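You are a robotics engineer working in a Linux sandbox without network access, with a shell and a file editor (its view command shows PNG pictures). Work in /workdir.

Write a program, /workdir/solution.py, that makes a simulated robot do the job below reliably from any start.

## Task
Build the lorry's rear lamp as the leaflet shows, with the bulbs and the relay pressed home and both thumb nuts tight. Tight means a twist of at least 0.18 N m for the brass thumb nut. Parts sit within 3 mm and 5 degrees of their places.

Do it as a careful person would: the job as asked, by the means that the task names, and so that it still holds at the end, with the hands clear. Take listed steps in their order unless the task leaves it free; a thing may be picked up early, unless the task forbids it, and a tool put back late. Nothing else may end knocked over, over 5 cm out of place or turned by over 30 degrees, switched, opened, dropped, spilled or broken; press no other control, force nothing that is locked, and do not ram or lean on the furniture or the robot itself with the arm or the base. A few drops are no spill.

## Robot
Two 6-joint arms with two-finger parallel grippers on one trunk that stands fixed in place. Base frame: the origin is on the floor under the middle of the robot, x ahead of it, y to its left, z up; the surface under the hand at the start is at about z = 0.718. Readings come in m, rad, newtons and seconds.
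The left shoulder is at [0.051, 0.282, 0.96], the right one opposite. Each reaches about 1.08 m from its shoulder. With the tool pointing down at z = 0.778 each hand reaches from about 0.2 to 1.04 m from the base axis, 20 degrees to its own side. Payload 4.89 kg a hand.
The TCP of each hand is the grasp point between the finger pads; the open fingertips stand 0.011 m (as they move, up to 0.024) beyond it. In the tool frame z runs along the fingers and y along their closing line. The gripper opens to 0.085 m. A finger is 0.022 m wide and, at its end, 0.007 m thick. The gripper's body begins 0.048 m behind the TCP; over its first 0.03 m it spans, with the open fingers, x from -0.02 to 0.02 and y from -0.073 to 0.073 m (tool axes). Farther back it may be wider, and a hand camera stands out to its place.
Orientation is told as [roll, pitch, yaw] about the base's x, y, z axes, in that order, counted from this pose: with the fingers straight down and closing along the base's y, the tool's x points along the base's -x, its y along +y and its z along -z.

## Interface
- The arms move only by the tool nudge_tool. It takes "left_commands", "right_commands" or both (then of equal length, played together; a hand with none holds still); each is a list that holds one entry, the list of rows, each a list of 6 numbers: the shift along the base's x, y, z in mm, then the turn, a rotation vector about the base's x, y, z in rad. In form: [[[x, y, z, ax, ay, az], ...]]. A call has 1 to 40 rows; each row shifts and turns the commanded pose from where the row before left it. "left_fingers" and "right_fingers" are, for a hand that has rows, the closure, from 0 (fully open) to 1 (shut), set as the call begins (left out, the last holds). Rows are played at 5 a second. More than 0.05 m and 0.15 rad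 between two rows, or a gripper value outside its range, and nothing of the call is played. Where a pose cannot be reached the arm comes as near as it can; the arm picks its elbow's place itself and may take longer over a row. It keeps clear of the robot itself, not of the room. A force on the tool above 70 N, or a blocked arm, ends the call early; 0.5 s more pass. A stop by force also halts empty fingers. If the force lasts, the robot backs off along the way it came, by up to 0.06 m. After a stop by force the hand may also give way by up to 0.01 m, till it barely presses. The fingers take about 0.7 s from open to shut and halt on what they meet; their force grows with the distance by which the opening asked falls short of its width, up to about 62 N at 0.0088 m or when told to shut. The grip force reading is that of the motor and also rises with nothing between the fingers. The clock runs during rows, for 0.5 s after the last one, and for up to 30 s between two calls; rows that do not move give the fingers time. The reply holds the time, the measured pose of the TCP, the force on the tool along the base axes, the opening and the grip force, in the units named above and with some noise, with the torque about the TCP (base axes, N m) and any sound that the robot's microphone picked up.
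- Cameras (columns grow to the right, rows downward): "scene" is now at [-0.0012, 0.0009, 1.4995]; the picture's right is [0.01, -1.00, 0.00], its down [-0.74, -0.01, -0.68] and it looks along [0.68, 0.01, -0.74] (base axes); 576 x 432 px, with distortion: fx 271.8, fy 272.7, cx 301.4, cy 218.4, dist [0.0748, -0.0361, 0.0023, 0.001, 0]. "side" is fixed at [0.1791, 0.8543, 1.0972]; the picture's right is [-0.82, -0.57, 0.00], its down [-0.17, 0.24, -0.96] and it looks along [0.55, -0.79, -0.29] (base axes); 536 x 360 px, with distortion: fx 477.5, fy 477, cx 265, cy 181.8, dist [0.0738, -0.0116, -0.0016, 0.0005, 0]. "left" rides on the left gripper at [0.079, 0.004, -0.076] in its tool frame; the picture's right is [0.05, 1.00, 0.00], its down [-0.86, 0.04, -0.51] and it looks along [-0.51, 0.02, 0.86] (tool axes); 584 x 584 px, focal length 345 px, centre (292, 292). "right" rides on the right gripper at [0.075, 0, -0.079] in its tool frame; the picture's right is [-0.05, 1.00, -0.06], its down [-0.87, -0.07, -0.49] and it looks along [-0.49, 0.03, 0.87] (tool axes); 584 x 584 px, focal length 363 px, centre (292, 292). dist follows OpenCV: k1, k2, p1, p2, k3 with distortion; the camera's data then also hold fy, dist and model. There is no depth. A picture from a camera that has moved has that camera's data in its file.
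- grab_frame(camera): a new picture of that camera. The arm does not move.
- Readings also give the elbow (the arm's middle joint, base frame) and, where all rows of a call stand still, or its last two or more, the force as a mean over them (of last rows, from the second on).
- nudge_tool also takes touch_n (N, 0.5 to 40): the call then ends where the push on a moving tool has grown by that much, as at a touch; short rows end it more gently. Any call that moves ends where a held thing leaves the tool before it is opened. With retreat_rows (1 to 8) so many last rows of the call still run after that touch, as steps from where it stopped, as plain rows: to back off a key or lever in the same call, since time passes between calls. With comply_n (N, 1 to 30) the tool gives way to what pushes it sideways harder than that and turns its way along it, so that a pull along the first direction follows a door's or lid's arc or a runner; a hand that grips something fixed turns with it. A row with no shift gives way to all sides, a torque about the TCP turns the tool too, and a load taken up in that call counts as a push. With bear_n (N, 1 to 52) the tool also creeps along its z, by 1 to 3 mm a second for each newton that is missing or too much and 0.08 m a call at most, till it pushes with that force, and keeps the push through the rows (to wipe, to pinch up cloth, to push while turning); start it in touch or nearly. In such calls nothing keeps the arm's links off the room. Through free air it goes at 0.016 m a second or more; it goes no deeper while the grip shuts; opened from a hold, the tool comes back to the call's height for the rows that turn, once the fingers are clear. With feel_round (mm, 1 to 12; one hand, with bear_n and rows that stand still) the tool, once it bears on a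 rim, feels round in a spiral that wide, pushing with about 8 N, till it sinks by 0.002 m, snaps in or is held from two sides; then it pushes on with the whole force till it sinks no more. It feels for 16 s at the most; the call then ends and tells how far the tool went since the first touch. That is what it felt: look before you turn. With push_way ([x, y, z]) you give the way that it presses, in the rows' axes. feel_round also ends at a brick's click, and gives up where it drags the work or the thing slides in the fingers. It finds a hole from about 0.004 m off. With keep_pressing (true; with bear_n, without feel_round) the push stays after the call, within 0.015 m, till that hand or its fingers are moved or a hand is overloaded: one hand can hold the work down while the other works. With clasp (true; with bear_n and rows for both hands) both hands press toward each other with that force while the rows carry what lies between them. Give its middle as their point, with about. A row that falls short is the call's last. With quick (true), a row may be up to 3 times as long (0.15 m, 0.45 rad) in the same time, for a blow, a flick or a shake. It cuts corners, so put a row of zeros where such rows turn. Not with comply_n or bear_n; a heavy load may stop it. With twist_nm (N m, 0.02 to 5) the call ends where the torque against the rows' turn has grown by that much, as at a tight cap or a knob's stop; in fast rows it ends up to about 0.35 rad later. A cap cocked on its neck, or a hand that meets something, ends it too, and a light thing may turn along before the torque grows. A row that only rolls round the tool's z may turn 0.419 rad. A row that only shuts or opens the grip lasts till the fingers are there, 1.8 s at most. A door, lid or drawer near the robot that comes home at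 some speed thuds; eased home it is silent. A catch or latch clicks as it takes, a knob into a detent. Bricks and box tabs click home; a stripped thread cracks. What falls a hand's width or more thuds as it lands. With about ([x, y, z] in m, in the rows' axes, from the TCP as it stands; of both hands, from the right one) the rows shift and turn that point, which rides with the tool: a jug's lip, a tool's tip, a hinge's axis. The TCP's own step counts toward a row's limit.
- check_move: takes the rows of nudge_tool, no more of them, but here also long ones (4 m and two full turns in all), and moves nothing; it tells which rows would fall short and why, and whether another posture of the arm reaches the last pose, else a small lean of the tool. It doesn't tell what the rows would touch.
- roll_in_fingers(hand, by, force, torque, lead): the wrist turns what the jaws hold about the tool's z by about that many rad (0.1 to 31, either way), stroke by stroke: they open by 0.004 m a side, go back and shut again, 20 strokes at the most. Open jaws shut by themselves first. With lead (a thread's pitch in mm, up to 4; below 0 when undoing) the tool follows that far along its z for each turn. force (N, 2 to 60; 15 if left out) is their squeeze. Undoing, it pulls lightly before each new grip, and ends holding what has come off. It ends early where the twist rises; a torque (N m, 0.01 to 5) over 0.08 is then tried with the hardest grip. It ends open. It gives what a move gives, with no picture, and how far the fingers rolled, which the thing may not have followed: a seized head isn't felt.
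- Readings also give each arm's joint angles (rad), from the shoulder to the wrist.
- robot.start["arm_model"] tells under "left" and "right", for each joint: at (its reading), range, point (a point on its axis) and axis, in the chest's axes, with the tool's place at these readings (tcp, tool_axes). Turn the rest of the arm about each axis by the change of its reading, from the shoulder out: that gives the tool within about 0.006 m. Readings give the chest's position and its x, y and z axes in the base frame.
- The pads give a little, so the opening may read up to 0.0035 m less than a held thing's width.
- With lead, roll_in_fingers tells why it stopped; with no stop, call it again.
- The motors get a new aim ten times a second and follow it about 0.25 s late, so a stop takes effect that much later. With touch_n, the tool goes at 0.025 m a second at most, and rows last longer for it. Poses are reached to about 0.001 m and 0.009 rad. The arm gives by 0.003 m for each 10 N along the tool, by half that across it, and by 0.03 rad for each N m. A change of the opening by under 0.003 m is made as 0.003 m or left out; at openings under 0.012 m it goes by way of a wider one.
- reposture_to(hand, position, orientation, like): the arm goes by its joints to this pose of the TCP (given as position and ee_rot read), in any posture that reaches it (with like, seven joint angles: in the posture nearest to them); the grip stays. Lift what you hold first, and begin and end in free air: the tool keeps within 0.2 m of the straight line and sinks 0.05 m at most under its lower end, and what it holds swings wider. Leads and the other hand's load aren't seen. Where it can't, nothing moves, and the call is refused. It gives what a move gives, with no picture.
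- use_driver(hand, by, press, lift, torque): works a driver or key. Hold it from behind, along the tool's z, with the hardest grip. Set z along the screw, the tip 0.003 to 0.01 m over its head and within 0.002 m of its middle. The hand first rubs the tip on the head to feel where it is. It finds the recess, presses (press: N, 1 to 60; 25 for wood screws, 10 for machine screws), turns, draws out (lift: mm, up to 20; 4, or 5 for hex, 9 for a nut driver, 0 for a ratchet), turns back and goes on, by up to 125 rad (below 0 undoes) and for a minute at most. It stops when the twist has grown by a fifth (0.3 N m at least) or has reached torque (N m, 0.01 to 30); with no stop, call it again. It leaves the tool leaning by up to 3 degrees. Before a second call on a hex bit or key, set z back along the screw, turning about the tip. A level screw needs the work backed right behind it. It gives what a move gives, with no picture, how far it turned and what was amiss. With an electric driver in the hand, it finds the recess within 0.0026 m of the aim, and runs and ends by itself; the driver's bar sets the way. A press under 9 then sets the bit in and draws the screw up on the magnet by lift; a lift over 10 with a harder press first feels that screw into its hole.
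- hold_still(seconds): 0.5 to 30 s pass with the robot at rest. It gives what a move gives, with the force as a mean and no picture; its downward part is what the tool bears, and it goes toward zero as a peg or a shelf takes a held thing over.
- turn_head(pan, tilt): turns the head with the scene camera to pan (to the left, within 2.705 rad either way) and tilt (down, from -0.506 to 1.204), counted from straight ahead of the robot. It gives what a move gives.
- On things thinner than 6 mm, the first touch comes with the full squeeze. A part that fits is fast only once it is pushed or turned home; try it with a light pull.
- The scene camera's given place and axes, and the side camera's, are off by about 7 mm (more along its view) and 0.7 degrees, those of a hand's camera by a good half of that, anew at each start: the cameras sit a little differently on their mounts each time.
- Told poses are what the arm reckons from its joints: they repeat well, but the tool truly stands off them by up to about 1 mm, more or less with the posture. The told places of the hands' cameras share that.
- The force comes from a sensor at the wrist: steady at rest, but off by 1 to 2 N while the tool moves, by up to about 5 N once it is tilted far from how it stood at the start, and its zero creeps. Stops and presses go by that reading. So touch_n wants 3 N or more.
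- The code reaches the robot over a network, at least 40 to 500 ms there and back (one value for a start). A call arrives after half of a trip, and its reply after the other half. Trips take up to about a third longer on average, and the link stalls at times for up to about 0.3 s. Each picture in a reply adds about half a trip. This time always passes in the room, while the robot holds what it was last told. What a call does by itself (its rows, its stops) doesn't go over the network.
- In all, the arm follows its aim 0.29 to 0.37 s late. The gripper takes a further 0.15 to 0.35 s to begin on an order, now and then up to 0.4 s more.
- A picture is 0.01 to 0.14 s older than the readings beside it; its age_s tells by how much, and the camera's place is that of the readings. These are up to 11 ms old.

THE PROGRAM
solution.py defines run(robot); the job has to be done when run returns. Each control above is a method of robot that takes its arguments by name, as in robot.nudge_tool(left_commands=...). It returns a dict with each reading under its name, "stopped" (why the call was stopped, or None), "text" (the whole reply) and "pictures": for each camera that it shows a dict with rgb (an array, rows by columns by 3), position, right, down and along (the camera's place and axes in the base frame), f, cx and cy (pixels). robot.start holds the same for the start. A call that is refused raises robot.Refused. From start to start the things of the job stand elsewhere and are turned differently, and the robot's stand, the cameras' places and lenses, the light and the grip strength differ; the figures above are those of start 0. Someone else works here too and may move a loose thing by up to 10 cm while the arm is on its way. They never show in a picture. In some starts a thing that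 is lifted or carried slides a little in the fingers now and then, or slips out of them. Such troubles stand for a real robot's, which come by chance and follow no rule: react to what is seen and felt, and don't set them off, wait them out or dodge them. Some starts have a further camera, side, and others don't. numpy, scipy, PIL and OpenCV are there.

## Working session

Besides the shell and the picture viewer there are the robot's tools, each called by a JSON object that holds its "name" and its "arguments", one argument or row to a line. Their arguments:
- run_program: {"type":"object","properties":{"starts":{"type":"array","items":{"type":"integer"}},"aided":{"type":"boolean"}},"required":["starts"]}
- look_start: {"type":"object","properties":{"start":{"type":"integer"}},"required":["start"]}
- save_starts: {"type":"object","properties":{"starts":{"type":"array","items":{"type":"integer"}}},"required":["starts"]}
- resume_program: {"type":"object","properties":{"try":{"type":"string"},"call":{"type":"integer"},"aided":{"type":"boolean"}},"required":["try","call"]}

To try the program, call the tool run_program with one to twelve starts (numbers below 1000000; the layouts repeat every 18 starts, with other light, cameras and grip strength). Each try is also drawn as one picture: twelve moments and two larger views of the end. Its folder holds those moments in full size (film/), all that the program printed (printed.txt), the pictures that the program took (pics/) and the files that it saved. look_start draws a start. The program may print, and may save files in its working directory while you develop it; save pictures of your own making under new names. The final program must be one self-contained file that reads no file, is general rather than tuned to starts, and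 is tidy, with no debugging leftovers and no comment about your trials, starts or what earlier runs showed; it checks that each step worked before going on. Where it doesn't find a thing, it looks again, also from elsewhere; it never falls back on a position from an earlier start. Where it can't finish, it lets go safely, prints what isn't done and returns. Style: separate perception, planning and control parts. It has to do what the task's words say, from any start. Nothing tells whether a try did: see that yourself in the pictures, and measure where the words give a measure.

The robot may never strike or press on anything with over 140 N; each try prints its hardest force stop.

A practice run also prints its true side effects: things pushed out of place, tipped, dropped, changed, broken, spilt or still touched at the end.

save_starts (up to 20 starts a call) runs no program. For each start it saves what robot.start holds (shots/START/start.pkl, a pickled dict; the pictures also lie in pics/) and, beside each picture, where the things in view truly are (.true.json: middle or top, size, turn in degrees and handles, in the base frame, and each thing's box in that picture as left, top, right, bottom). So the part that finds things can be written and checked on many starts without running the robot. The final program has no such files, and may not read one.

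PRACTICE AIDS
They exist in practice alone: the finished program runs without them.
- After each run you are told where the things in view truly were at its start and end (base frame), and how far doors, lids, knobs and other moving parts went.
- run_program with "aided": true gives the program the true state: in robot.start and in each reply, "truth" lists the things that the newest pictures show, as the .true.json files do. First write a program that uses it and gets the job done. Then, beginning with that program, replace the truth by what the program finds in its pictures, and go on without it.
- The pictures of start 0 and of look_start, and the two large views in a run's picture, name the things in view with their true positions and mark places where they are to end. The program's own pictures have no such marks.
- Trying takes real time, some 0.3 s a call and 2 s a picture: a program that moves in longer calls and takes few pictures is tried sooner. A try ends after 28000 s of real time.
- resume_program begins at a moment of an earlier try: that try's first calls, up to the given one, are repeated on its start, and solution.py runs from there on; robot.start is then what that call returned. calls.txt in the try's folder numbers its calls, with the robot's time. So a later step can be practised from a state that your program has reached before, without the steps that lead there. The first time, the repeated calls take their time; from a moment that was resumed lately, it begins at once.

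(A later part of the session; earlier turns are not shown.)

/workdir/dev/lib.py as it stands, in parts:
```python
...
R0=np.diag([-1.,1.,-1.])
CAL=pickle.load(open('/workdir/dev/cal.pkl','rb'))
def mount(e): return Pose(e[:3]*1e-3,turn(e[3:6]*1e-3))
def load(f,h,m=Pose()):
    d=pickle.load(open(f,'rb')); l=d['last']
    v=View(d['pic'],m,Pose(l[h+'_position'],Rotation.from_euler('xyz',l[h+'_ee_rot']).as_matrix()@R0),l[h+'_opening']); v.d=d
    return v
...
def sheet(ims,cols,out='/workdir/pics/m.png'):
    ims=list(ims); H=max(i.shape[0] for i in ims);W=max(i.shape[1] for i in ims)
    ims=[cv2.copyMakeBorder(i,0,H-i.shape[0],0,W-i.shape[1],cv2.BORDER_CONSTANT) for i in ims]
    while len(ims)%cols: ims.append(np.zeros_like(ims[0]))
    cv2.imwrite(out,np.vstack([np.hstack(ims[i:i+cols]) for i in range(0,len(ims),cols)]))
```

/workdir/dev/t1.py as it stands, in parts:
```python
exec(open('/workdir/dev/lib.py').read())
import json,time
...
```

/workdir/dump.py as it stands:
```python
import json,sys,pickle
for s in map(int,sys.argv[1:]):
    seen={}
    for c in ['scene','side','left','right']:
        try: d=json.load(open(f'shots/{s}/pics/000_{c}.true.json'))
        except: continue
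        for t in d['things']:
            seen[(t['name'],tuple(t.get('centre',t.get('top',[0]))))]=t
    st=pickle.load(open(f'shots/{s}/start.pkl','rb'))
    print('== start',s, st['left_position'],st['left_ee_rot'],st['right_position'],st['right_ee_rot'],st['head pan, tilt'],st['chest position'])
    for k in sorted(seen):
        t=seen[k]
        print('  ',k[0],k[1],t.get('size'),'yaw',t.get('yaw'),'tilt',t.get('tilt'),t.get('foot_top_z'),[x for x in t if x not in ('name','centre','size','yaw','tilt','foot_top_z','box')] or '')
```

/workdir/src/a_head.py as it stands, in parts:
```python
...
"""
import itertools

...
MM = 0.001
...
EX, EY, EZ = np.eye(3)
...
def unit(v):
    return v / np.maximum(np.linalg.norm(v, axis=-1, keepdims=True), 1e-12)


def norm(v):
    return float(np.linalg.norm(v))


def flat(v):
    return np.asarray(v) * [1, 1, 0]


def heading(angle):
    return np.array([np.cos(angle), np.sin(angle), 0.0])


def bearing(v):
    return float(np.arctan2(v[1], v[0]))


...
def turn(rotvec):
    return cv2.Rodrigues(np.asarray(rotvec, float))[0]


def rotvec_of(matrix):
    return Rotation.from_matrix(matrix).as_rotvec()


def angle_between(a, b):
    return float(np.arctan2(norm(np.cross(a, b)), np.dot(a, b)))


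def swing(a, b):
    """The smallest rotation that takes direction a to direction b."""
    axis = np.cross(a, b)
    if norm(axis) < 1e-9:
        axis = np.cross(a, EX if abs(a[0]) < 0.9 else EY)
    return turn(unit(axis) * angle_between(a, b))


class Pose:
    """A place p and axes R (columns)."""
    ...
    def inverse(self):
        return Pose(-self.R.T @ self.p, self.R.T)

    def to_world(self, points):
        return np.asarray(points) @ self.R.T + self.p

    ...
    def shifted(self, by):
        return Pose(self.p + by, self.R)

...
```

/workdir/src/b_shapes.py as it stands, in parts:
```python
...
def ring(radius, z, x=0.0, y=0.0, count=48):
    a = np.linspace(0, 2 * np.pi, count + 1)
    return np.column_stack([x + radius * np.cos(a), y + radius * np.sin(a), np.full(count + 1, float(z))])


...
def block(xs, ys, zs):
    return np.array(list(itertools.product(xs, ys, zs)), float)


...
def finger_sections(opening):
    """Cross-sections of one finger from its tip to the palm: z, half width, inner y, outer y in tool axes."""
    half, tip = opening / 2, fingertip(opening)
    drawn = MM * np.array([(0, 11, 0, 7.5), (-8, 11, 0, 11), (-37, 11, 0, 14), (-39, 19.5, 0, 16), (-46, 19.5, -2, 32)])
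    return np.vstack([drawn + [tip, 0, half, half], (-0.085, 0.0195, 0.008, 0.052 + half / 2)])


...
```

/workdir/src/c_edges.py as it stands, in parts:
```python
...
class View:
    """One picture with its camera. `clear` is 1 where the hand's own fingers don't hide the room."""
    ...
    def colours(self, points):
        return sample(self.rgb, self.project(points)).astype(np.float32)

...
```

View /workdir/start0/pics/000_scene.png

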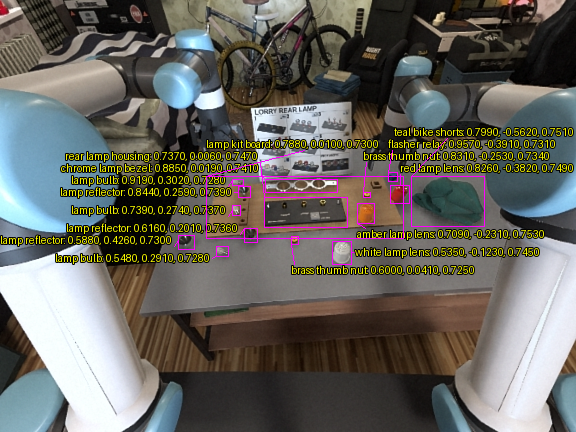

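```bash
cd /workdir && python3 -c "
import pickle,pprint
st=pickle.load(open('shots/0/start.pkl','rb'))
for k,v in st.items():
    if k=='pictures': print({c:{kk:(vv if kk!='rgb' else 0) for kk,vv in p.items()} for c,p in v.items()})
    elif k=='text': print(v[:1500])
    else: print(k,v)
"; ls runs; cat shots/0/pics/000_scene.true.json | head -c 1500
```

```text
stopped None
time: 0.0
left_position: [0.677, 0.2448, 1.0402]
left_ee_rot: [0.0, 0.0, 0.0]
left_wrist_force: [0.0, 0.0, 0.0]
left_wrist_torque: [0.0, 0.0, 0.0]
left_opening: 0.0853
left_gripper_force: 0.1
left_joint angles: [0.066, 0.342, 0.0, 1.429, 1.772, 1.571, 0.065]
left_elbow: [0.2019, 0.404, 1.3599]
right_position: [0.6937, -0.2509, 0.9804]
right_ee_rot: [0.0, 0.0, -0.002]
right_wrist_force: [0.0, 0.0, 0.0]
right_wrist_torque: [0.0, 0.0, 0.0]
right_opening: 0.0853
right_gripper_force: 0.0
right_joint angles: [0.056, 0.414, 0.0, 1.485, 1.899, 1.571, 0.056]
right_elbow: [0.2301, -0.404, 1.3489]
chest position: [0.0001, 0.0001, 0.9599]
chest axes: [[1.0, -0.0003, 0.0], [0.0003, 1.0, 0.0], [0.0, 0.0, 1.0]]
head pan, tilt: [0.01, 0.829]
time 0.0
left_position [0.677, 0.2448, 1.0402]
left_ee_rot [0.0, 0.0, 0.0]
left_wrist_force [0.0, 0.0, 0.0]
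left_wrist_torque [0.0, 0.0, 0.0]
left_opening 0.0853
left_gripper_force 0.1
left_joint angles [0.066, 0.342, 0.0, 1.429, 1.772, 1.571, 0.065]
left_elbow [0.2019, 0.404, 1.3599]
right_position [0.6937, -0.2509, 0.9804]
right_ee_rot [0.0, 0.0, -0.002]
right_wrist_force [0.0, 0.0, 0.0]
right_wrist_torque [0.0, 0.0, 0.0]
right_opening 0.0853
right_gripper_force 0.0
right_joint angles [0.056, 0.414, 0.0, 1.485, 1.899, 1.571, 0.056]
right_elbow [0.2301, -0.404, 1.3489]
chest position [0.0001, 0.0001, 0.9599]
chest axes [[1.0, -0.0003, 0.0], [0.0003, 1.0, 0.0], [0.0, 0.0, 1.0]]
head pan, tilt [0.01, 0.829]
{'scene': {'position': array([-1.2000e-03,  9.0000e-04,  1.4995e+00]), 'right': array([ 0.011 , -0.9999,  0.    ]), 'down': array([-0.7372, -0.0081, -0.6756]), 'along': array([ 0.6756,  0.0074, -0.7372]), 'f': 271.8, 'cx': 301.4, 'cy': 218.4, 'fy': 272.7, 'dist': array([ 0.0748, -0.0361,  0.0023,  0.001 ,  0.    ]), 'model': 'radial', 'age_s': 0.118, 'rgb': 0}, 'right': {'position': array([ 0.6195, -0.2498,  1.0597]), 'right': array([0.0512, 0.9971, 0.0576]), 'down': array([ 0.8689, -0.0729,  0.4897]), 'along': array([ 0.4924,  0.0249, -0.8699]), 'f': 362.7, 'cx': 292.0, 'cy': 292.0, 'age_s': 0.117, 'rgb': 0}, 'left': {'position': array([0.5982, 0.2485, 1.1163]), 'right': array([-4.840e-02,  9.988e-01, -9.000e-04]), 'down': array([0.8613, 0.0422, 0.5063]), 'along': array([ 0.5058,  0.0237, -0.8624]), 'f': 345.4, 'cx': 292.0, 'cy': 292.0, 'age_s': 0.101, 'rgb': 0}, 'side': {'position': array([0.1791, 0.8543, 1.0972]), 'right': array([-0.8211, -0.5709,  0.    ]), 'down': array([-0.166 ,  0.2388, -0.9568]), 'along': array([ 0.5462, -0.7856, -0.2908]), 'f': 477.5, 'cx': 265.0, 'cy': 181.8, 'fy': 477.0, 'dist': array([ 0.0738, -0.0116, -0.0016,  0.0005,  0.    ]), 'model': 'radial',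 'age_s': 0.104, 'rgb': 0}}
arm_model {'left': {'at': [0.0658, 0.34278, 0.0, 1.4289, 1.77221, 1.57097, 0.06545], 'range': [[-2.96706, 2.96706], [-1.65806, 1.95477], [0.0, 0.0], [0.03491, 2.86234], [-1.15192, 4.76475], [-2.96706, 2.96706], [-3.05433, 3.05433]], 'point': [[0.06, 0.42, 0.0], [0.0509, 0.2823, 0.0], [0.0509, 0.2823, 0.0], [0.2021, 0.4036, 0.4003], [0.5853, 0.3783, 0.3221], [0.577, 0.2516, 0.3221], [0.6768, 0.2451, 0.2222]], 'axis': [[0.0, 0.0, -1.0], [0.0658, 0.9978, 0.0], [0.0, 0.0, 0.0], [0.0658, 0.9978, 0.0], [-0.0658, -0.9978, 0.0], [0.9978, -0.0658, 0.0006], [-0.0007, -0.0001, 1.0]], 'slides': [False, False, False, False, False, False, False], 'tcp': [0.6769, 0.2451, 0.0801], 'tool_axes': [[-1.0, 0.0004, -0.0007], [0.0004, 1.0, 0.0001], [0.0007, 0.0001, -1.0]]}, 'right': {'at': [0.05515, 0.41434, 0.0, 1.48493, 1.89962, 1.57045, 0.05637], 'range': [[-2.96706, 2.96706], [-1.65806, 1.95477], [0.0, 0.0], [0.03491, 2.86234], [-1.15192, 4.76475], [-2.96706, 2.96706], [-3.05433, 3.05433]], 'point': [[0.06, -0.42, 0.0], [0.0524, -0.2822, 0.0], [0.0524, -0.2822, 0.0], [0.2304, -0.4036, 0.389], [0.6009, -0.3831, 0.2626], [0.5939, -0.2563, 0.2626], [0.6938, -0.2508, 0.1626]], 'axis': [[0.0, 0.0, 1.0], [-0.0551, 0.9985, 0.0], [0.0, 0.0, 0.0], [-0.0551, 0.9985, 0.0], [0.0551, -0.9985, 0.0], [-0.9985, -0.0551, -0.0003], [0.0003, 0.0003, -1.0]], 'slides': [False, False, False, False, False, False, False], 'tcp': [0.6939, -0.2507, 0.0206], 'tool_axes': [[-1.0, 0.0012, -0.0003], [0.0012, 1.0, 0.0003], [0.0003, 0.0003, -1.0]]}}
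002_start10
003_start0
004_start0
004_start12
004_start7
004_start9
005_start0
{"time_s": 0.0, "things": [{"name": "lamp reflector", "centre": [0.588, 0.426, 0.73], "size": [0.047, 0.047, 0.025], "yaw": -58.0, "tilt": 0, "foot_top_z": [0.718, 0.743], "box": [178, 235, 194, 249]}, {"name": "amber lamp lens", "centre": [0.709, -0.231, 0.753], "size": [0.06, 0.06, 0.053], "yaw": 52.0, "tilt": 0, "foot_top_z": [0.727, 0.78], "box": [357, 203, 374, 223]}, {"name": "lamp reflector", "centre": [0.616, 0.201, 0.736], "size": [0.047, 0.047, 0.025], "yaw": -85.0, "tilt": 15, "foot_top_z": [0.718, 0.754], "box": [244, 228, 257, 242]}, {"name": "red lamp lens", "centre": [0.826, -0.382, 0.749], "size": [0.06, 0.06, 0.053], "yaw": 133.0, "tilt": 10, "foot_top_z": [0.716, 0.783], "box": [390, 185, 409, 203]}, {"name": "lamp reflector", "centre": [0.844, 0.259, 0.739], "size": [0.047, 0.047, 0.025], "yaw": -158.0, "tilt": 0, "foot_top_z": [0.727, 0.751], "box": [238, 186, 250, 197]}, {"name": "white lamp lens", "centre": [0.535, -0.123, 0.745], "size": [0.06, 0.06, 0.053], "yaw": 85.0, "tilt": 0, "foot_top_z": [0.718, 0.771], "box": [332, 241, 351, 264]}, {"name": "chrome lamp bezel", "centre": [0.885, 0.019, 0.741], "size": [0.304, 0.068, 0.009], "yaw": -85.0, "tilt": 0, "foot_top_z": [0.736, 0.746], "box": [265, 179, 337, 192]}, {"name": "lamp bulb", "centre": [0.739, 0.274, 0.737], "size": [0.025, 0.025, 0.045], "yaw": 150.0, "tilt": 80, "foot_top_z": [0.718, 0.756], "box": [232, 205, 240, 215]}, {"name": "lamp bulb", "centre": [0.919, 0.302, 0.728], "size": [0.025
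```

```bash
cd /workdir && ls pics runs/003_start0 runs/005_start0 | head -120; cat dev/mont.py
```

```text
pics:
m.png
m2.png
sc_a.png
sc_b.png

runs/003_start0:
al.pkl
bez.pkl
bezL.pkl
bezR.pkl
bulb.pkl
calls.txt
film
film.png
hous.pkl
housL.pkl
housM.pkl
housR.pkl
leaf0.pkl
leaf1.pkl
leaf2.pkl
leaf3.pkl
leaf4.pkl
leaf5.pkl
leaf6.pkl
leaf7.pkl
leaf8.pkl
nut.pkl
pics
printed.txt
refl.pkl
rel0.pkl
rel0b.pkl
rel1.pkl
rel2.pkl
rel3.pkl
solution.py
wl.pkl

runs/005_start0:
calls.txt
film
film.png
g_arm.pkl
g_front0.pkl
g_front25.pkl
g_front50.pkl
g_front65.pkl
g_front85.pkl
g_side0.pkl
g_side25.pkl
g_side50.pkl
g_side85.pkl
pics
printed.txt
s_al.pkl
s_bez.pkl
s_bulb.pkl
s_nut.pkl
s_refl.pkl
s_refl2.pkl
s_reflt.pkl
s_rel.pkl
s_rs.pkl
s_sock.pkl
s_stud.pkl
s_wl.pkl
solution.py
t_al.pkl
t_bez.pkl
t_bulb.pkl
t_poc.pkl
t_rack.pkl
t_refl.pkl
t_rs.pkl
t_sock.pkl
import sys,pickle,cv2,numpy as np
# mont.py out cols scale files...
out,cols,sc=sys.argv[1],int(sys.argv[2]),float(sys.argv[3])
ims=[]
for f in sys.argv[4:]:
    crop=None
    if ':' in f: f,c=f.split(':'); crop=list(map(int,c.split(',')))
    im=pickle.load(open(f,'rb'))['pic']['rgb'][:,:,::-1].copy() if f.endswith('pkl') else cv2.imread(f)
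    if crop: im=im[crop[1]:crop[3],crop[0]:crop[2]]
    im=cv2.resize(im,None,fx=sc,fy=sc,interpolation=cv2.INTER_CUBIC if sc>1 else cv2.INTER_AREA)
    cv2.putText(im,f.split('/')[-1][:-4],(3,14),0,.5,(0,255,255),1)
    ims.append(im)
H=max(i.shape[0] for i in ims);W=max(i.shape[1] for i in ims)
ims=[cv2.copyMakeBorder(i,0,H-i.shape[0],0,W-i.shape[1],cv2.BORDER_CONSTANT) for i in ims]
while len(ims)%cols: ims.append(np.zeros_like(ims[0]))
cv2.imwrite(out,np.vstack([np.hstack(ims[i:i+cols]) for i in range(0,len(ims),cols)]))
```

```bash
cd /workdir && R=runs/005_start0; python3 dev/mont.py pics/m.png 4 0.6 $R/t_bulb.pkl $R/s_refl.pkl $R/t_sock.pkl $R/s_stud.pkl $R/t_rack.pkl $R/t_bez.pkl $R/s_rel.pkl $R/t_poc.pkl $R/g_front85.pkl $R/g_front25.pkl $R/g_side25.pkl $R/g_arm.pkl
```

```text
(no output)
```

View /workdir/pics/m.png

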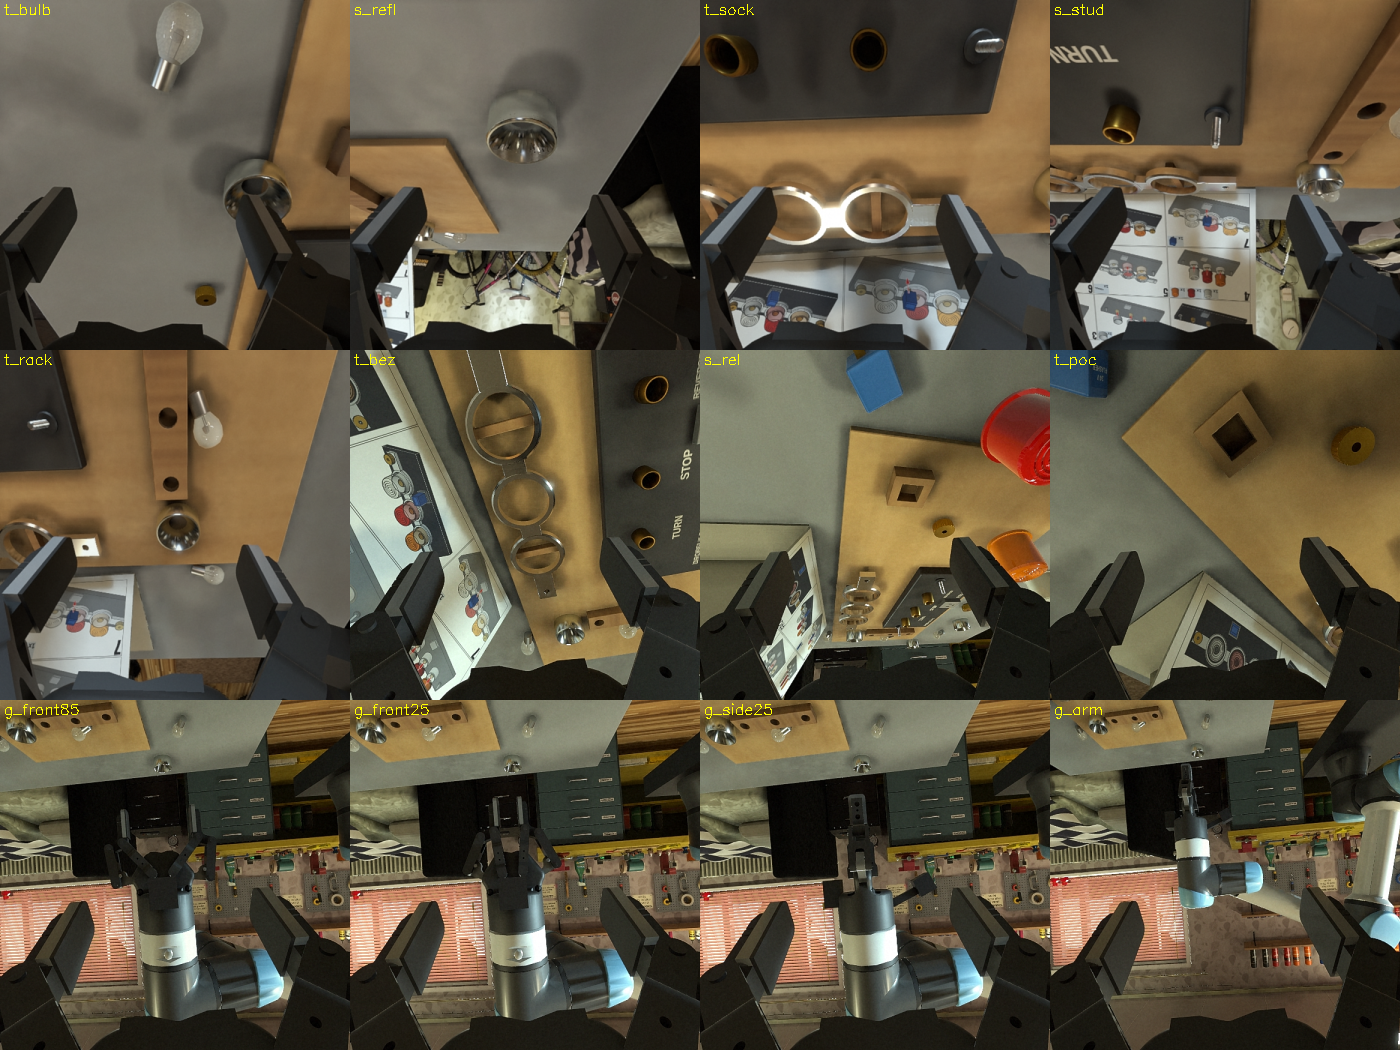

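```bash
cd /workdir && cat > dev/m4.py <<'EOF'
exec(open('/workdir/dev/lib.py').read())
ims=[]
for f,ax in (('g_side25',0),('g_front25',1),('g_arm',0)):
    v=load('runs/005_start0/%s.pkl'%f,'right',mount(CAL[(0,'right')]) if (0,'right') in CAL else Pose())
    l=v.d['last']; T=Pose(l['left_position'],Rotation.from_euler('xyz',l['left_ee_rot']).as_matrix()@R0)
    a,z=np.meshgrid(np.arange(-100,200,0.6),np.arange(-330,40,0.6))
    P=np.zeros(a.shape+(3,)); P[...,ax]=a*MM; P[...,2]=z*MM
    im=np.clip((v.colours(T.to_world(P))/255)**0.6*255,0,255).astype(np.uint8)[...,::-1].copy()
    for k in range(-100,200,20):
        x=int((k+100)/.6); cv2.line(im,(x,0),(x,9999),(0,255,255) if k%100==0 else (0,120,0),1); cv2.putText(im,str(k),(x+1,10),0,.3,(0,0,255))
    for k in range(-320,40,20):
        y=int((k+330)/.6); cv2.line(im,(0,y),(9999,y),(0,255,255) if k%100==0 else (0,120,0),1); cv2.putText(im,str(k),(1,y-1),0,.35,(0,0,255))
    ims.append(im)
print(CAL.keys())
sheet(ims,3)
EOF
python3 dev/m4.py
```

```text
dict_keys([(0, 'left'), (0, 'right'), (7, 'left'), (7, 'right'), (9, 'left'), (9, 'right'), (12, 'left'), (12, 'right')])
```

View /workdir/pics/m.png

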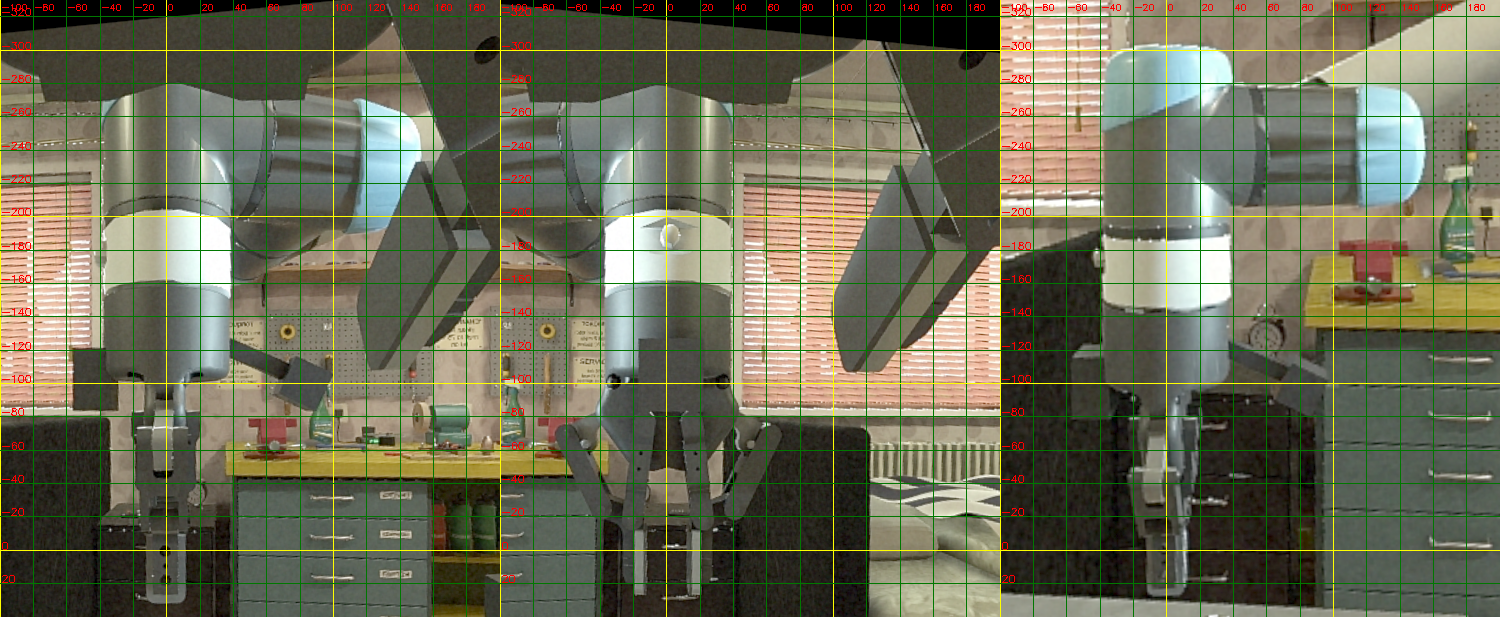

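```bash
cd /workdir && df -h . | tail -1 && python3 dump.py $(seq 0 17) | awk -F'(' '/^  /{print $1}' | sort | uniq -c; python3 dump.py $(seq 0 17) | grep '==' | cut -c1-150; cat runs/004_start0/printed.txt | head -60 | cut -c1-220; head -5 runs/004_start0/calls.txt; ls runs/004_start0/pics | head
```

```text
/dev/vda        252G  1.7G   80G   3% /
     18    amber lamp lens 
     36    brass thumb nut 
     18    chrome lamp bezel 
     18    flasher relay 
     54    lamp bulb 
     15    lamp kit board 
     54    lamp reflector 
     18    rear lamp housing 
     18    red lamp lens 
     11    teal bike shorts 
     18    white lamp lens 
== start 0 [0.677, 0.2448, 1.0402] [0.0, 0.0, 0.0] [0.6937, -0.2509, 0.9804] [0.0, 0.0, -0.002] [0.01, 0.829] [0.0001, 0.0001, 0.9599]
== start 1 [0.5255, 0.1958, 1.0663] [0.0, 0.0, 0.0] [0.6631, -0.2621, 1.0363] [0.002, -0.002, 0.0] [-0.066, 0.852] [-0.0001, -0.0, 0.9601]
== start 2 [0.6706, 0.3132, 0.9812] [0.0, 0.0, -0.001] [0.5597, -0.2593, 1.0674] [0.0, 0.0, 0.0] [-0.056, 0.799] [-0.0001, 0.0001, 0.9601]
== start 3 [0.6305, 0.204, 0.9635] [0.0, 0.0, 0.0] [0.6923, -0.3654, 1.0058] [0.0, 0.0, 0.0] [-0.084, 0.897] [-0.0001, -0.0002, 0.9598]
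== start 4 [0.5362, 0.1636, 1.0495] [0.0, 0.0, 0.0] [0.5228, -0.2017, 1.0601] [0.0, 0.0, 0.0] [0.066, 0.812] [0.0001, -0.0, 0.9598]
== start 5 [0.626, 0.1793, 0.9936] [0.0, -0.002, 0.0] [0.5892, -0.2072, 1.0391] [0.0, 0.0, 0.002] [-0.009, 0.789] [0.0001, -0.0001, 0.9599]
== start 6 [0.6441, 0.4146, 1.0686] [0.0, -0.002, 0.0] [0.5536, -0.0904, 1.0189] [0.0, 0.0, -0.002] [0.19, 0.876] [-0.0001, 0.0, 0.96]
== start 7 [0.5286, 0.1858, 1.0407] [0.0, 0.0, 0.0] [0.6816, -0.232, 0.9723] [0.0, 0.0, 0.0] [0.01, 0.836] [-0.0002, -0.0001, 0.9598]
== start 8 [0.6421, 0.0735, 0.966] [0.0, 0.0, -0.002] [0.5117, -0.3751, 0.9843] [0.0, 0.0, 0.0] [-0.166, 0.834] [0.0001, 0.0001, 0.96]
== start 9 [0.4931, 0.3313, 1.0042] [-0.002, 0.0, 0.003] [0.6462, -0.141, 1.01] [-0.002, -0.002, 0.003] [0.122, 0.827] [0.0, -0.0, 0.9599]
== start 10 [0.6728, 0.2197, 1.0133] [0.0, 0.0, 0.0] [0.5621, -0.2712, 0.9807] [0.0, 0.0, 0.0] [0.03, 0.822] [0.0, -0.0001, 0.96]
== start 11 [0.5356, 0.165, 1.0241] [0.0, 0.0, -0.002] [0.6376, -0.3539, 1.0093] [0.0, 0.0, 0.0] [-0.157, 0.614] [0.0002, -0.0001, 0.9599]
== start 12 [0.6097, 0.2536, 0.964] [0.0, 0.0, 0.0] [0.5718, -0.2668, 1.0403] [0.0, 0.002, 0.0] [-0.038, 0.819] [0.0001, -0.0001, 0.96]
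== start 13 [0.7064, 0.252, 0.9795] [-0.002, 0.0, -0.002] [0.5606, -0.2177, 1.0483] [0.0, 0.0, -0.002] [-0.023, 0.81] [-0.0002, -0.0003, 0.9601]
== start 14 [0.6514, 0.2381, 1.0675] [0.0, 0.0, 0.0] [0.6894, -0.2728, 1.0378] [0.0, -0.002, -0.002] [0.044, 0.813] [-0.0001, 0.0001, 0.96]
== start 15 [0.5293, 0.1853, 1.0211] [0.0, 0.0, 0.0] [0.515, -0.3195, 1.0483] [0.0, -0.002, 0.0] [-0.002, 0.822] [-0.0, -0.0, 0.96]
== start 16 [0.6922, 0.2388, 1.0016] [0.0, 0.002, 0.0] [0.683, -0.3564, 0.9897] [0.0, -0.002, -0.002] [-0.126, 0.796] [-0.0001, -0.0002, 0.9601]
== start 17 [0.65, 0.3365, 1.0484] [0.0, 0.0, 0.0] [0.5442, -0.1343, 1.0639] [0.002, -0.002, 0.002] [0.122, 0.794] [0.0, 0.0002, 0.96]
left 0 [-0.1177 -0.3557 -0.336 ] [0. 0. 0.] 5.8
left 1 [ 0.0414  0.5395 -0.0353] [0. 0. 0.] 8.0
left 2 [-0.097  -0.2855  0.3851] [ 0.     0.    -0.002] 10.6
left 3 [-0.4362  0.217  -0.436 ] [0.0026 0.0025 0.0013] 14.3
left 4 [0.1789 0.0105 0.3519] [0.002  0.0046 0.003 ] 17.7
left 5 [ 0.1814  0.606  -1.0065] [ 0.0001  0.0002 -0.0069] 22.1
left 6 [-0.1445 -0.2108  0.1701] [ 0.0038 -0.0009  0.0034] 25.1
left 7 [ 0.3466 -0.1592  0.1823] [ 0.0013  0.002  -0.002 ] 27.7
left 8 [-0.1429  0.0103  0.1519] [ 0.0011 -0.0041  0.0038] 31.1
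left 9 [ 0.3343 -0.4188  0.7337] [-0.0019 -0.0007  0.0001] 34.1
above t 39.5 p [0.7168, 0.1264, 0.7889] rot [0.002, 0.0, 0.003] F [0.0, -0.1, 1.0] T [0.01, 0.0, 0.01] op 0.0 49.6 
  stopped: stopped in row 27 (left hand): the force on the tool changed by as much as was asked; the commanded pose now lies on the row's line, as far along as the tool got
touch t 45.8 p [0.7168, 0.1265, 0.7656] rot [0.002, 0.0, 0.005] F [0.4, 0.1, 1.6] T [0.0, 0.01, 0.01] op 0.0 52.0 
time: 45.8
left_position: [0.7168, 0.1265, 0.7656]
left_ee_rot: [0.002, 0.0, 0.005]
left_wrist_force: [0.4, 0.1, 1.6]
left_wrist_torque: [0.0, 0.01, 0.01]
left_opening: 0.0
left_gripper_force: 52.0
le
rest t 47.2 p [0.7168, 0.1265, 0.7656] rot [0.002, 0.0, 0.005] F [0.3, 0.0, 0.9] T [0.02, 0.02, 0.01] op 0.0 49.9 
down t 48.8 p [0.7168, 0.1264, 0.7656] rot [0.002, 0.0, 0.005] F [0.2, 0.0, 3.1] T [0.03, 0.09, 0.01] op 0.0 51.5 
down t 50.5 p [0.7168, 0.1264, 0.7656] rot [0.002, 0.0, 0.005] F [-0.2, 0.1, 3.2] T [0.02, 0.02, 0.02] op 0.0 51.5 
down t 52.1 p [0.7168, 0.1264, 0.7656] rot [0.002, 0.0, 0.005] F [-0.9, 0.7, 5.2] T [-0.01, 0.02, 0.01] op 0.0 51.5 
down t 53.7 p [0.7168, 0.1264, 0.7656] rot [0.002, 0.0, 0.005] F [-0.5, 0.5, 5.2] T [0.01, 0.09, 0.02] op 0.0 52.0 
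up t 55.3 p [0.7168, 0.1264, 0.7656] rot [0.002, 0.0, 0.005] F [-0.7, 0.5, 6.0] T [0.01, 0.06, 0.02] op 0.0 51.8 
up t 56.9 p [0.7168, 0.1264, 0.7656] rot [0.002, 0.0, 0.005] F [-0.3, 0.0, 3.1] T [0.04, 0.01, 0.02] op 0.0 51.8 
up t 58.5 p [0.7168, 0.1264, 0.7656] rot [0.002, 0.0, 0.005] F [0.0, 0.1, 0.8] T [0.0, -0.01, 0.01] op 0.0 49.2 
up t 60.1 p [0.717, 0.1265, 0.7667] rot [0.002, 0.0, 0.005] F [0.5, 0.4, 0.6] T [-0.05, 0.06, 0.0] op 0.0 49.1 
up t 61.7 p [0.717, 0.1265, 0.7666] rot [0.002, 0.0, 0.005] F [0.5, 0.3, 0.7] T [-0.03, 0.07, 0.0] op 0.0 49.4 
up t 63.3 p [0.7169, 0.1263, 0.7678] rot [0.002, 0.0, 0.005] F [0.4, 0.1, 0.6] T [-0.02, 0.05, -0.01] op 0.0 49.5 
right 0 [-0.7387 -0.207  -1.0538] [ 0.     0.    -0.002] 73.1
right 1 [-0.481   0.108   0.5491] [ 0.     0.    -0.002] 75.3
right 2 [ 0.4301 -0.3379 -0.1237] [ 0.    -0.002  0.005] 78.0
right 3 [-0.0761  0.4458  0.2462] [-0.0065  0.0032 -0.0033] 81.6
right 4 [ 0.7023  0.563  -0.198 ] [0.0079 0.0058 0.005 ] 85.1
right 5 [-0.8535 -0.549  -0.0633] [-0.0021  0.0024  0.0039] 89.7
right 6 [ 0.2755  0.3455 -0.6217] [ 0.0019  0.0041 -0.0033] 92.7
right 7 [-0.3768 -0.5265  0.3031] [ 0.0047 -0.     -0.003 ] 95.2
right 8 [-0.3397  0.2478  0.302 ] [-0.0007 -0.0027  0.0032] 98.6
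right 9 [ 0.2504 -0.664  -0.6142] [-0.0002  0.0054 -0.0031] 101.6
above t 107.0 p [0.7172, -0.1138, 0.7888] rot [0.004, -0.003, 0.005] F [-0.1, -0.5, 0.4] T [0.1, -0.02, -0.01] op 0.0 50.4 
  stopped: stopped in row 27 (right hand): the force on the tool changed by as much as was asked; the commanded pose now lies on the row's line, as far along as the tool got
touch t 113.3 p [0.7176, -0.1135, 0.7658] rot [-0.005, -0.002, -0.004] F [0.5, 0.0, 0.8] T [0.03, 0.01, -0.01] op 0.0 49.6 
time: 113.3
left_position: [0.4506, 0.5, 1.0003]
left_ee_rot: [-0.002, 0.002, -0.002]
left_wrist_force: [0.6, 0.2, 0.8]
left_wrist_torque: [-0.02, 0.07, 0.0]
left_opening: 0.0853
left_gripper_force: 0
rest t 114.7 p [0.7176, -0.1135, 0.7658] rot [-0.005, -0.002, -0.004] F [0.4, -0.2, 0.5] T [0.03, 0.02, 0.0] op 0.0 50.0 
down t 116.3 p [0.7176, -0.1135, 0.7658] rot [-0.005, -0.002, -0.004] F [0.3, -0.3, 0.4] T [0.04, 0.03, 0.0] op 0.0 50.0 
down t 117.9 p [0.7176, -0.1135, 0.7658] rot [-0.005, -0.002, -0.004] F [0.4, -0.5, 2.9] T [0.04, 0.1, 0.0] op 0.0 51.7 
down t 119.5 p [0.7176, -0.1135, 0.7658] rot [-0.005, -0.002, -0.004] F [-0.1, -0.3, 3.1] T [0.03, 0.03, 0.01] op 0.0 51.5 
down t 121.1 p [0.7176, -0.1135, 0.7657] rot [-0.005, -0.002, -0.004] F [-0.5, -0.7, 4.9] T [0.04, 0.07, 0.01] op 0.0 51.9 
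up t 122.7 p [0.7176, -0.1135, 0.7657] rot [-0.005, -0.002, -0.004] F [-0.4, -1.1, 5.0] T [0.09, 0.1, 0.0] op 0.0 51.6 
up t 124.3 p [0.7176, -0.1135, 0.7658] rot [-0.005, -0.002, -0.004] F [-0.2, -0.4, 3.2] T [0.05, 0.03, -0.01] op 0.0 51.9 
up t 125.9 p [0.7176, -0.1135, 0.7658] rot [-0.005, -0.004, -0.004] F [0.5, -0.5, 0.5] T [0.06, 0.04, 0.0] op 0.0 49.1 
1 3.0 s nudge_tool
2 5.8 s nudge_tool
3 5.9 s grab_frame
4 8.0 s nudge_tool
5 8.2 s grab_frame
000_left.json
000_left.png
000_right.json
000_right.png
000_scene.json
000_scene.png
000_side.json
000_side.png
004_left.json
004_left.png
```

```bash
cd /workdir && cat > src/g_reach.py <<'EOF'


# ======================================================================================
# Planning: what an arm reaches, and what is in its way
# ======================================================================================

OPEN = 0.085


class Arm:
    """The links of one arm, measured off the robot's own model of it."""

    def __init__(self, model, chest):
        point, axis = chest.to_world(model["point"]), np.array(model["axis"]) @ chest.R.T
        self.shoulder = point[0]
        self.length = sum(norm(np.cross(point[j] - point[i], axis[1])) for i, j in ((1, 3), (3, 4)))
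        self.offset = (point[5] - point[0]) @ axis[1]
        self.wrist = norm(np.cross(point[6] - point[5], axis[6]))
        self.hand = norm(np.cross(chest.to_world(model["tcp"]) - point[5], axis[5]))
        self.roll_limit = model["range"][6][1]
        self.outward = EY * np.sign(self.shoulder[1])

    def wrist_axes(self, p, z):
        """The normal of the arm's plane, and the way from the first wrist joint to the tool's axis."""
        out = flat(p - self.hand * z - self.shoulder)
        normal = heading(bearing(out) + np.arccos(np.clip(self.offset / norm(out), -1, 1)))
        return normal, unit(np.cross(z, normal))

    def roll(self, tool):
        back = -self.wrist_axes(tool.p, tool.z)[1]
        return float(np.arctan2(np.cross(back, tool.x) @ tool.z, back @ tool.x))

    def pose(self, p, z, roll):
        x = turn(z * roll) @ -self.wrist_axes(p, z)[1]
        return Pose(p, np.column_stack([x, np.cross(z, x), z]))

    def spare(self, tool):
        """How much farther the arm could stretch at this pose; below zero where it is out of reach."""
        normal, ahead = self.wrist_axes(tool.p, tool.z)
        span = tool.p - self.hand * tool.z - self.wrist * ahead - self.offset * normal - self.shoulder
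        if abs(self.roll(tool)) > self.roll_limit - 0.2 or abs(normal @ tool.z) > 0.9:
            return -1.0
        return min(self.length - 0.012 - norm(span), norm(flat(span)) - 0.12)

    def balls(self, tool):
        """The wrist and the forearm's end as rows of x, y, z, radius."""
        normal, ahead = self.wrist_axes(tool.p, tool.z)
        joint = tool.p - self.hand * tool.z - self.wrist * ahead
        centres = [joint + ahead * k for k in (-0.02, 0.04)] + [joint - self.offset * normal * k for k in (0.4, 0.8, 1.1)]
        return np.column_stack([centres, np.full(len(centres), 0.048)])

    def between(self, a, b, stride, swivel=0.12):
        """Poses from a to b, no farther apart than stride and swivel, along which the wrist never winds up."""
        rolls, tilt = (self.roll(a), self.roll(b)), rotvec_of(swing(a.z, b.z))
        sweep = angle_between(self.wrist_axes(a.p, a.z)[0], self.wrist_axes(b.p, b.z)[0])
        count = int(max(norm(b.p - a.p) / stride, (abs(rolls[1] - rolls[0]) + 1.5 * norm(tilt) + sweep) / swivel)) + 1
        return [self.pose(a.p + t * (b.p - a.p), turn(t * tilt) @ a.z, rolls[0] + t * (rolls[1] - rolls[0]))
                for t in np.arange(1, count + 1) / count]


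@functools.lru_cache(None)
def hand_balls(opening_mm):
    """The hand as rows of x, y, z, radius in tool axes: points on the fingers, balls in its body and camera."""
    sections = finger_sections(opening_mm * MM)
    at = np.r_[0, 1, 1.25, 1.5, 1.75, 2, 3, 4, 4.25, 4.5, 4.75, 5]
    slices = np.column_stack([np.interp(at, np.arange(len(sections)), column) for column in sections.T])
    rows = [(half * i, side * y, z, 0) for z, half, inner, outer in slices
            for i in (-1, -0.5, 0, 0.5, 1) for y in (inner, outer) for side in (1, -1)]
    rows += [(0, y, -0.068, 0.02) for y in (-0.02, 0, 0.02)]
    rows += [(0, 0, z, 0.044) for z in np.arange(-0.125, -0.28, -0.035)]
    rows += [(x, y, -0.1, 0.023) for x in (0.082, 0.05, -0.04) for y in (-0.008, 0.008)]
    return np.array(rows)


def carried(tool, balls):
    return np.column_stack([tool.to_world(balls[:, :3]), balls[:, 3]])


class Solid:
    """A box, or a cylinder along z, by its extents in a frame."""

    def __init__(self, frame, extents, size=1.0, is_round=False):
        extents = np.array(extents, float) * size
        self.pose = Pose(frame.to_world(extents.mean(1)), frame.R)
        self.half, self.is_round = np.ptp(extents, axis=1) / 2, is_round

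    @classmethod
    def cylinder(cls, frame, radius, heights, size, at=(0, 0)):
        return cls(frame, [(at[0] - radius, at[0] + radius), (at[1] - radius, at[1] + radius), heights], size, True)

    def corners(self):
        rim = ring(1, 0, count=12)[:-1] if self.is_round else block((-1, 1), (-1, 1), (0,))
        return self.pose.to_world(np.vstack([rim - EZ, rim + EZ]) * self.half)


class Obstacles:
    """Solids to keep clear of."""

    def __init__(self, solids):
        self.p, self.R = (np.array([getattr(solid.pose, key) for solid in solids]) for key in "pR")
        self.half = np.array([solid.half for solid in solids])
        self.is_round = np.array([solid.is_round for solid in solids])

    def distances(self, points):
        middle = points.mean(0)
        reach = np.linalg.norm(points - middle, axis=1).max()
        outside = np.abs(np.einsum("si,sij->sj", middle - self.p, self.R)) - self.half
        near = np.linalg.norm(np.maximum(outside, 0), axis=1) < reach + 0.05
        if not near.any():
            return np.full(len(points), 0.05)
        q, is_round = np.abs((points - self.p[near, None]) @ self.R[near]), self.is_round[near]
        q[is_round, :, 0], q[is_round, :, 1] = np.hypot(q[is_round, :, 0], q[is_round, :, 1]), 0
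        q -= self.half[near, None]
        return (np.sqrt((np.maximum(q, 0) ** 2).sum(-1)) + np.minimum(q.max(-1), 0)).min(0)

    def clearance(self, balls):
        return float((self.distances(balls[:, :3]) - balls[:, 3]).min())

    def room_for(self, arm, tool, opening, load=None):
        """The least gap to the hand, the wrist and what the hand holds (points in tool axes)."""
        balls = hand_balls(round(opening / MM))
        if load is not None:
            balls = np.vstack([balls, np.pad(load, ((0, 0), (0, 1)))])
        return self.clearance(np.vstack([carried(tool, balls), arm.balls(tool)]))


def route(arm, start, goal, obstacles, opening, load=None):
    """Corners of a way up from the start, across and down to the goal: the lowest one that is clear."""
    def gap(tool):
        return obstacles.room_for(arm, tool, opening, load) if arm.spare(tool) > -0.01 else -1.0

    def raised(tool, height):
        up = tool.shifted(EZ * max(height - tool.p[2], 0))
        return up.shifted(unit(flat(arm.shoulder - up.p)) * np.clip(-1.3 * arm.spare(up), 0, 0.06))

    wanted, best = min(0.025, 0.9 * gap(start), 0.9 * gap(goal)), (-np.inf, None)
    for drawn_in, rise in itertools.product((0, 0.12), (0, 0.025, 0.05, 0.08, 0.12, 0.18)):
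        height = max(start.p[2], goal.p[2]) + rise
        corners = [raised(start, height), raised(goal, height), goal]
        if drawn_in:
            corners[1:1] = [corner.shifted(-drawn_in * EX) for corner in corners[:2]]
        least = np.inf
        for a, b in zip([start] + corners, corners):
            least = min([least] + [gap(tool) for tool in arm.between(a, b, 0.025, 0.25)])
        if least >= wanted:
            return corners
        if least > best[0]:
            best = least, corners
    return best[1]
EOF
cat > src/k_control.py <<'EOF'


# ======================================================================================
# Control
# ======================================================================================

TOOL_DOWN = np.diag([-1.0, 1.0, -1.0])
REST = np.zeros(6)


class Hand:
    """Moves one arm, works its fingers and takes its pictures."""

    def __init__(self, robot, side, readings):
        self.robot, self.side, self.readings = robot, side, readings
        self.arm = Arm(readings["arm_model"][side], Pose(readings["chest position"], np.array(readings["chest axes"]).T))
        self.aim = self.tool
        self.camera = self.tool.inverse() @ View(readings["pictures"][side]).told
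        self.mount_error = Pose()

    def reading(self, name):
        return np.array(self.readings[f"{self.side}_{name}"])

    @property
    def tool(self):
        return Pose(self.reading("position"), Rotation.from_euler("xyz", self.reading("ee_rot")).as_matrix() @ TOOL_DOWN)

    opening = property(lambda self: float(self.reading("opening")))
    force = property(lambda self: self.reading("wrist_force"))
    torque = property(lambda self: self.reading("wrist_torque"))

    def call(self, control, **arguments):
        """Runs one of the robot's controls. Gives why it stopped early, or None."""
        reply = getattr(self.robot, control)(**arguments)
        self.readings.update(reply)
        return reply["stopped"]

    def play(self, rows, opening=None, **how):
        if opening is not None:
            how[f"{self.side}_fingers"] = float(np.clip(1 - opening / OPEN, 0, 1))
        return self.call("nudge_tool", **{f"{self.side}_commands": [np.array(rows, float).tolist()]}, **how)

    def move(self, corners, stride=0.04, rest=0, **how):
        """Goes through the corners. Gives why it stopped early, or None."""
        poses = [self.aim]
        for corner in corners:
            if norm(corner.p - poses[-1].p) + norm(corner.R - poses[-1].R) > 1e-6:
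                poses += self.arm.between(poses[-1], corner, stride)
        rows = [np.r_[(b.p - a.p) / MM, rotvec_of(b.R @ a.R.T)] for a, b in zip(poses, poses[1:])] + [REST] * rest
        for first in range(0, len(rows), 40):
            stopped = self.play(rows[first:first + 40], **how)
            if stopped:
                self.aim = self.tool
                return stopped
        self.aim = poses[-1]
        return None

    def shift(self, by, **how):
        return self.move([self.aim.shifted(by)], **how)

    def settle(self, within=0.6 * MM):
        """Trims the arm until it stands at its aim."""
        for gain in (1.0, 0.7, 0.5):
            miss, skew = self.aim.p - self.tool.p, rotvec_of(self.aim.R @ self.tool.R.T)
            if norm(miss) < within and norm(skew) < 0.008:
                return
            row = gain * np.r_[miss / MM, skew]
            self.play([row / max(1, norm(miss) / 0.04, norm(skew) / 0.12), REST])

    def set_fingers(self, opening):
        self.play([REST] * 2, opening)
        self.play([REST])

    def look(self):
        picture = self.robot.grab_frame(camera=self.side)["pictures"][self.side]
        return View(picture, self.mount_error, self.tool, self.opening)
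EOF
sed -i 's/^import itertools/import functools\nimport itertools/' src/a_head.py
cat > dev/t2.py <<'EOF'
exec(open('/workdir/dev/lib.py').read())
import time
st=pickle.load(open('shots/0/start.pkl','rb'))
for s in ('left','right'):
    h=Hand(None,s,st); a=h.arm
    print(vars(a), a.roll(h.tool), st[s+'_joint angles'], a.spare(h.tool))
for i in range(10):
    d=pickle.load(open('runs/004_start0/cal_right%d.pkl'%i,'rb'))['last']; h.readings=d
    q=d['right_joint angles']; print(round(a.roll(h.tool),3),q[6], a.length-0.012-a.spare(h.tool), np.sqrt(.425**2+.392**2+2*.425*.392*np.cos(q[3])))
ob=Obstacles([Solid(Pose((0.7,0.1*i,0.7)),PLATE,MM) for i in range(-10,20)])
t=time.time()
for i in range(100): ob.room_for(a,h.tool,0.05)
print(time.time()-t);t=time.time()
for i in range(100): a.spare(h.tool)
print(time.time()-t)
EOF
python3 dev/t2.py
```

```text
{'shoulder': array([0.06, 0.42, 0.96]), 'length': 0.8169271187969886, 'offset': np.float64(-0.13401093206098275), 'wrist': 0.09994232307730268, 'hand': 0.24205216545722696, 'roll_limit': 3.05433, 'outward': array([0., 1., 0.])} -0.06633795927596571 [0.066, 0.342, 0.0, 1.429, 1.772, 1.571, 0.065] 0.18707649337916576
{'shoulder': array([ 0.06, -0.42,  0.96]), 'length': 0.8169623042046934, 'offset': np.float64(0.13403657206329048), 'wrist': 0.10001969557230683, 'hand': 0.24203470105587385, 'roll_limit': 3.05433, 'outward': array([-0., -1., -0.])} 0.05682632541504711 [0.056, 0.414, 0.0, 1.485, 1.899, 1.571, 0.056] 0.20271161736559173
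0.343 0.344 0.6971186240515828 0.6971519386557418
0.381 0.38 0.7577650412499276 0.7576016505477052
0.257 0.258 0.5929057842661798 0.5931884730336682
-1.039 -1.038 0.714700185246371 0.7148008880555718
-2.251 -2.251 0.7044489396146189 0.7044916177141749
-0.304 -0.304 0.8119928826874776 0.8122476743175143
0.393 0.393 0.5750087163162598 0.5746501866514194
0.13 0.131 0.6185487998159153 0.6183580878744609
1.39 1.389 0.6851214717815911 0.6854111741154957
2.272 2.274 0.6727792535094406 0.6727096872514938
0.027478456497192383
0.011260509490966797
```

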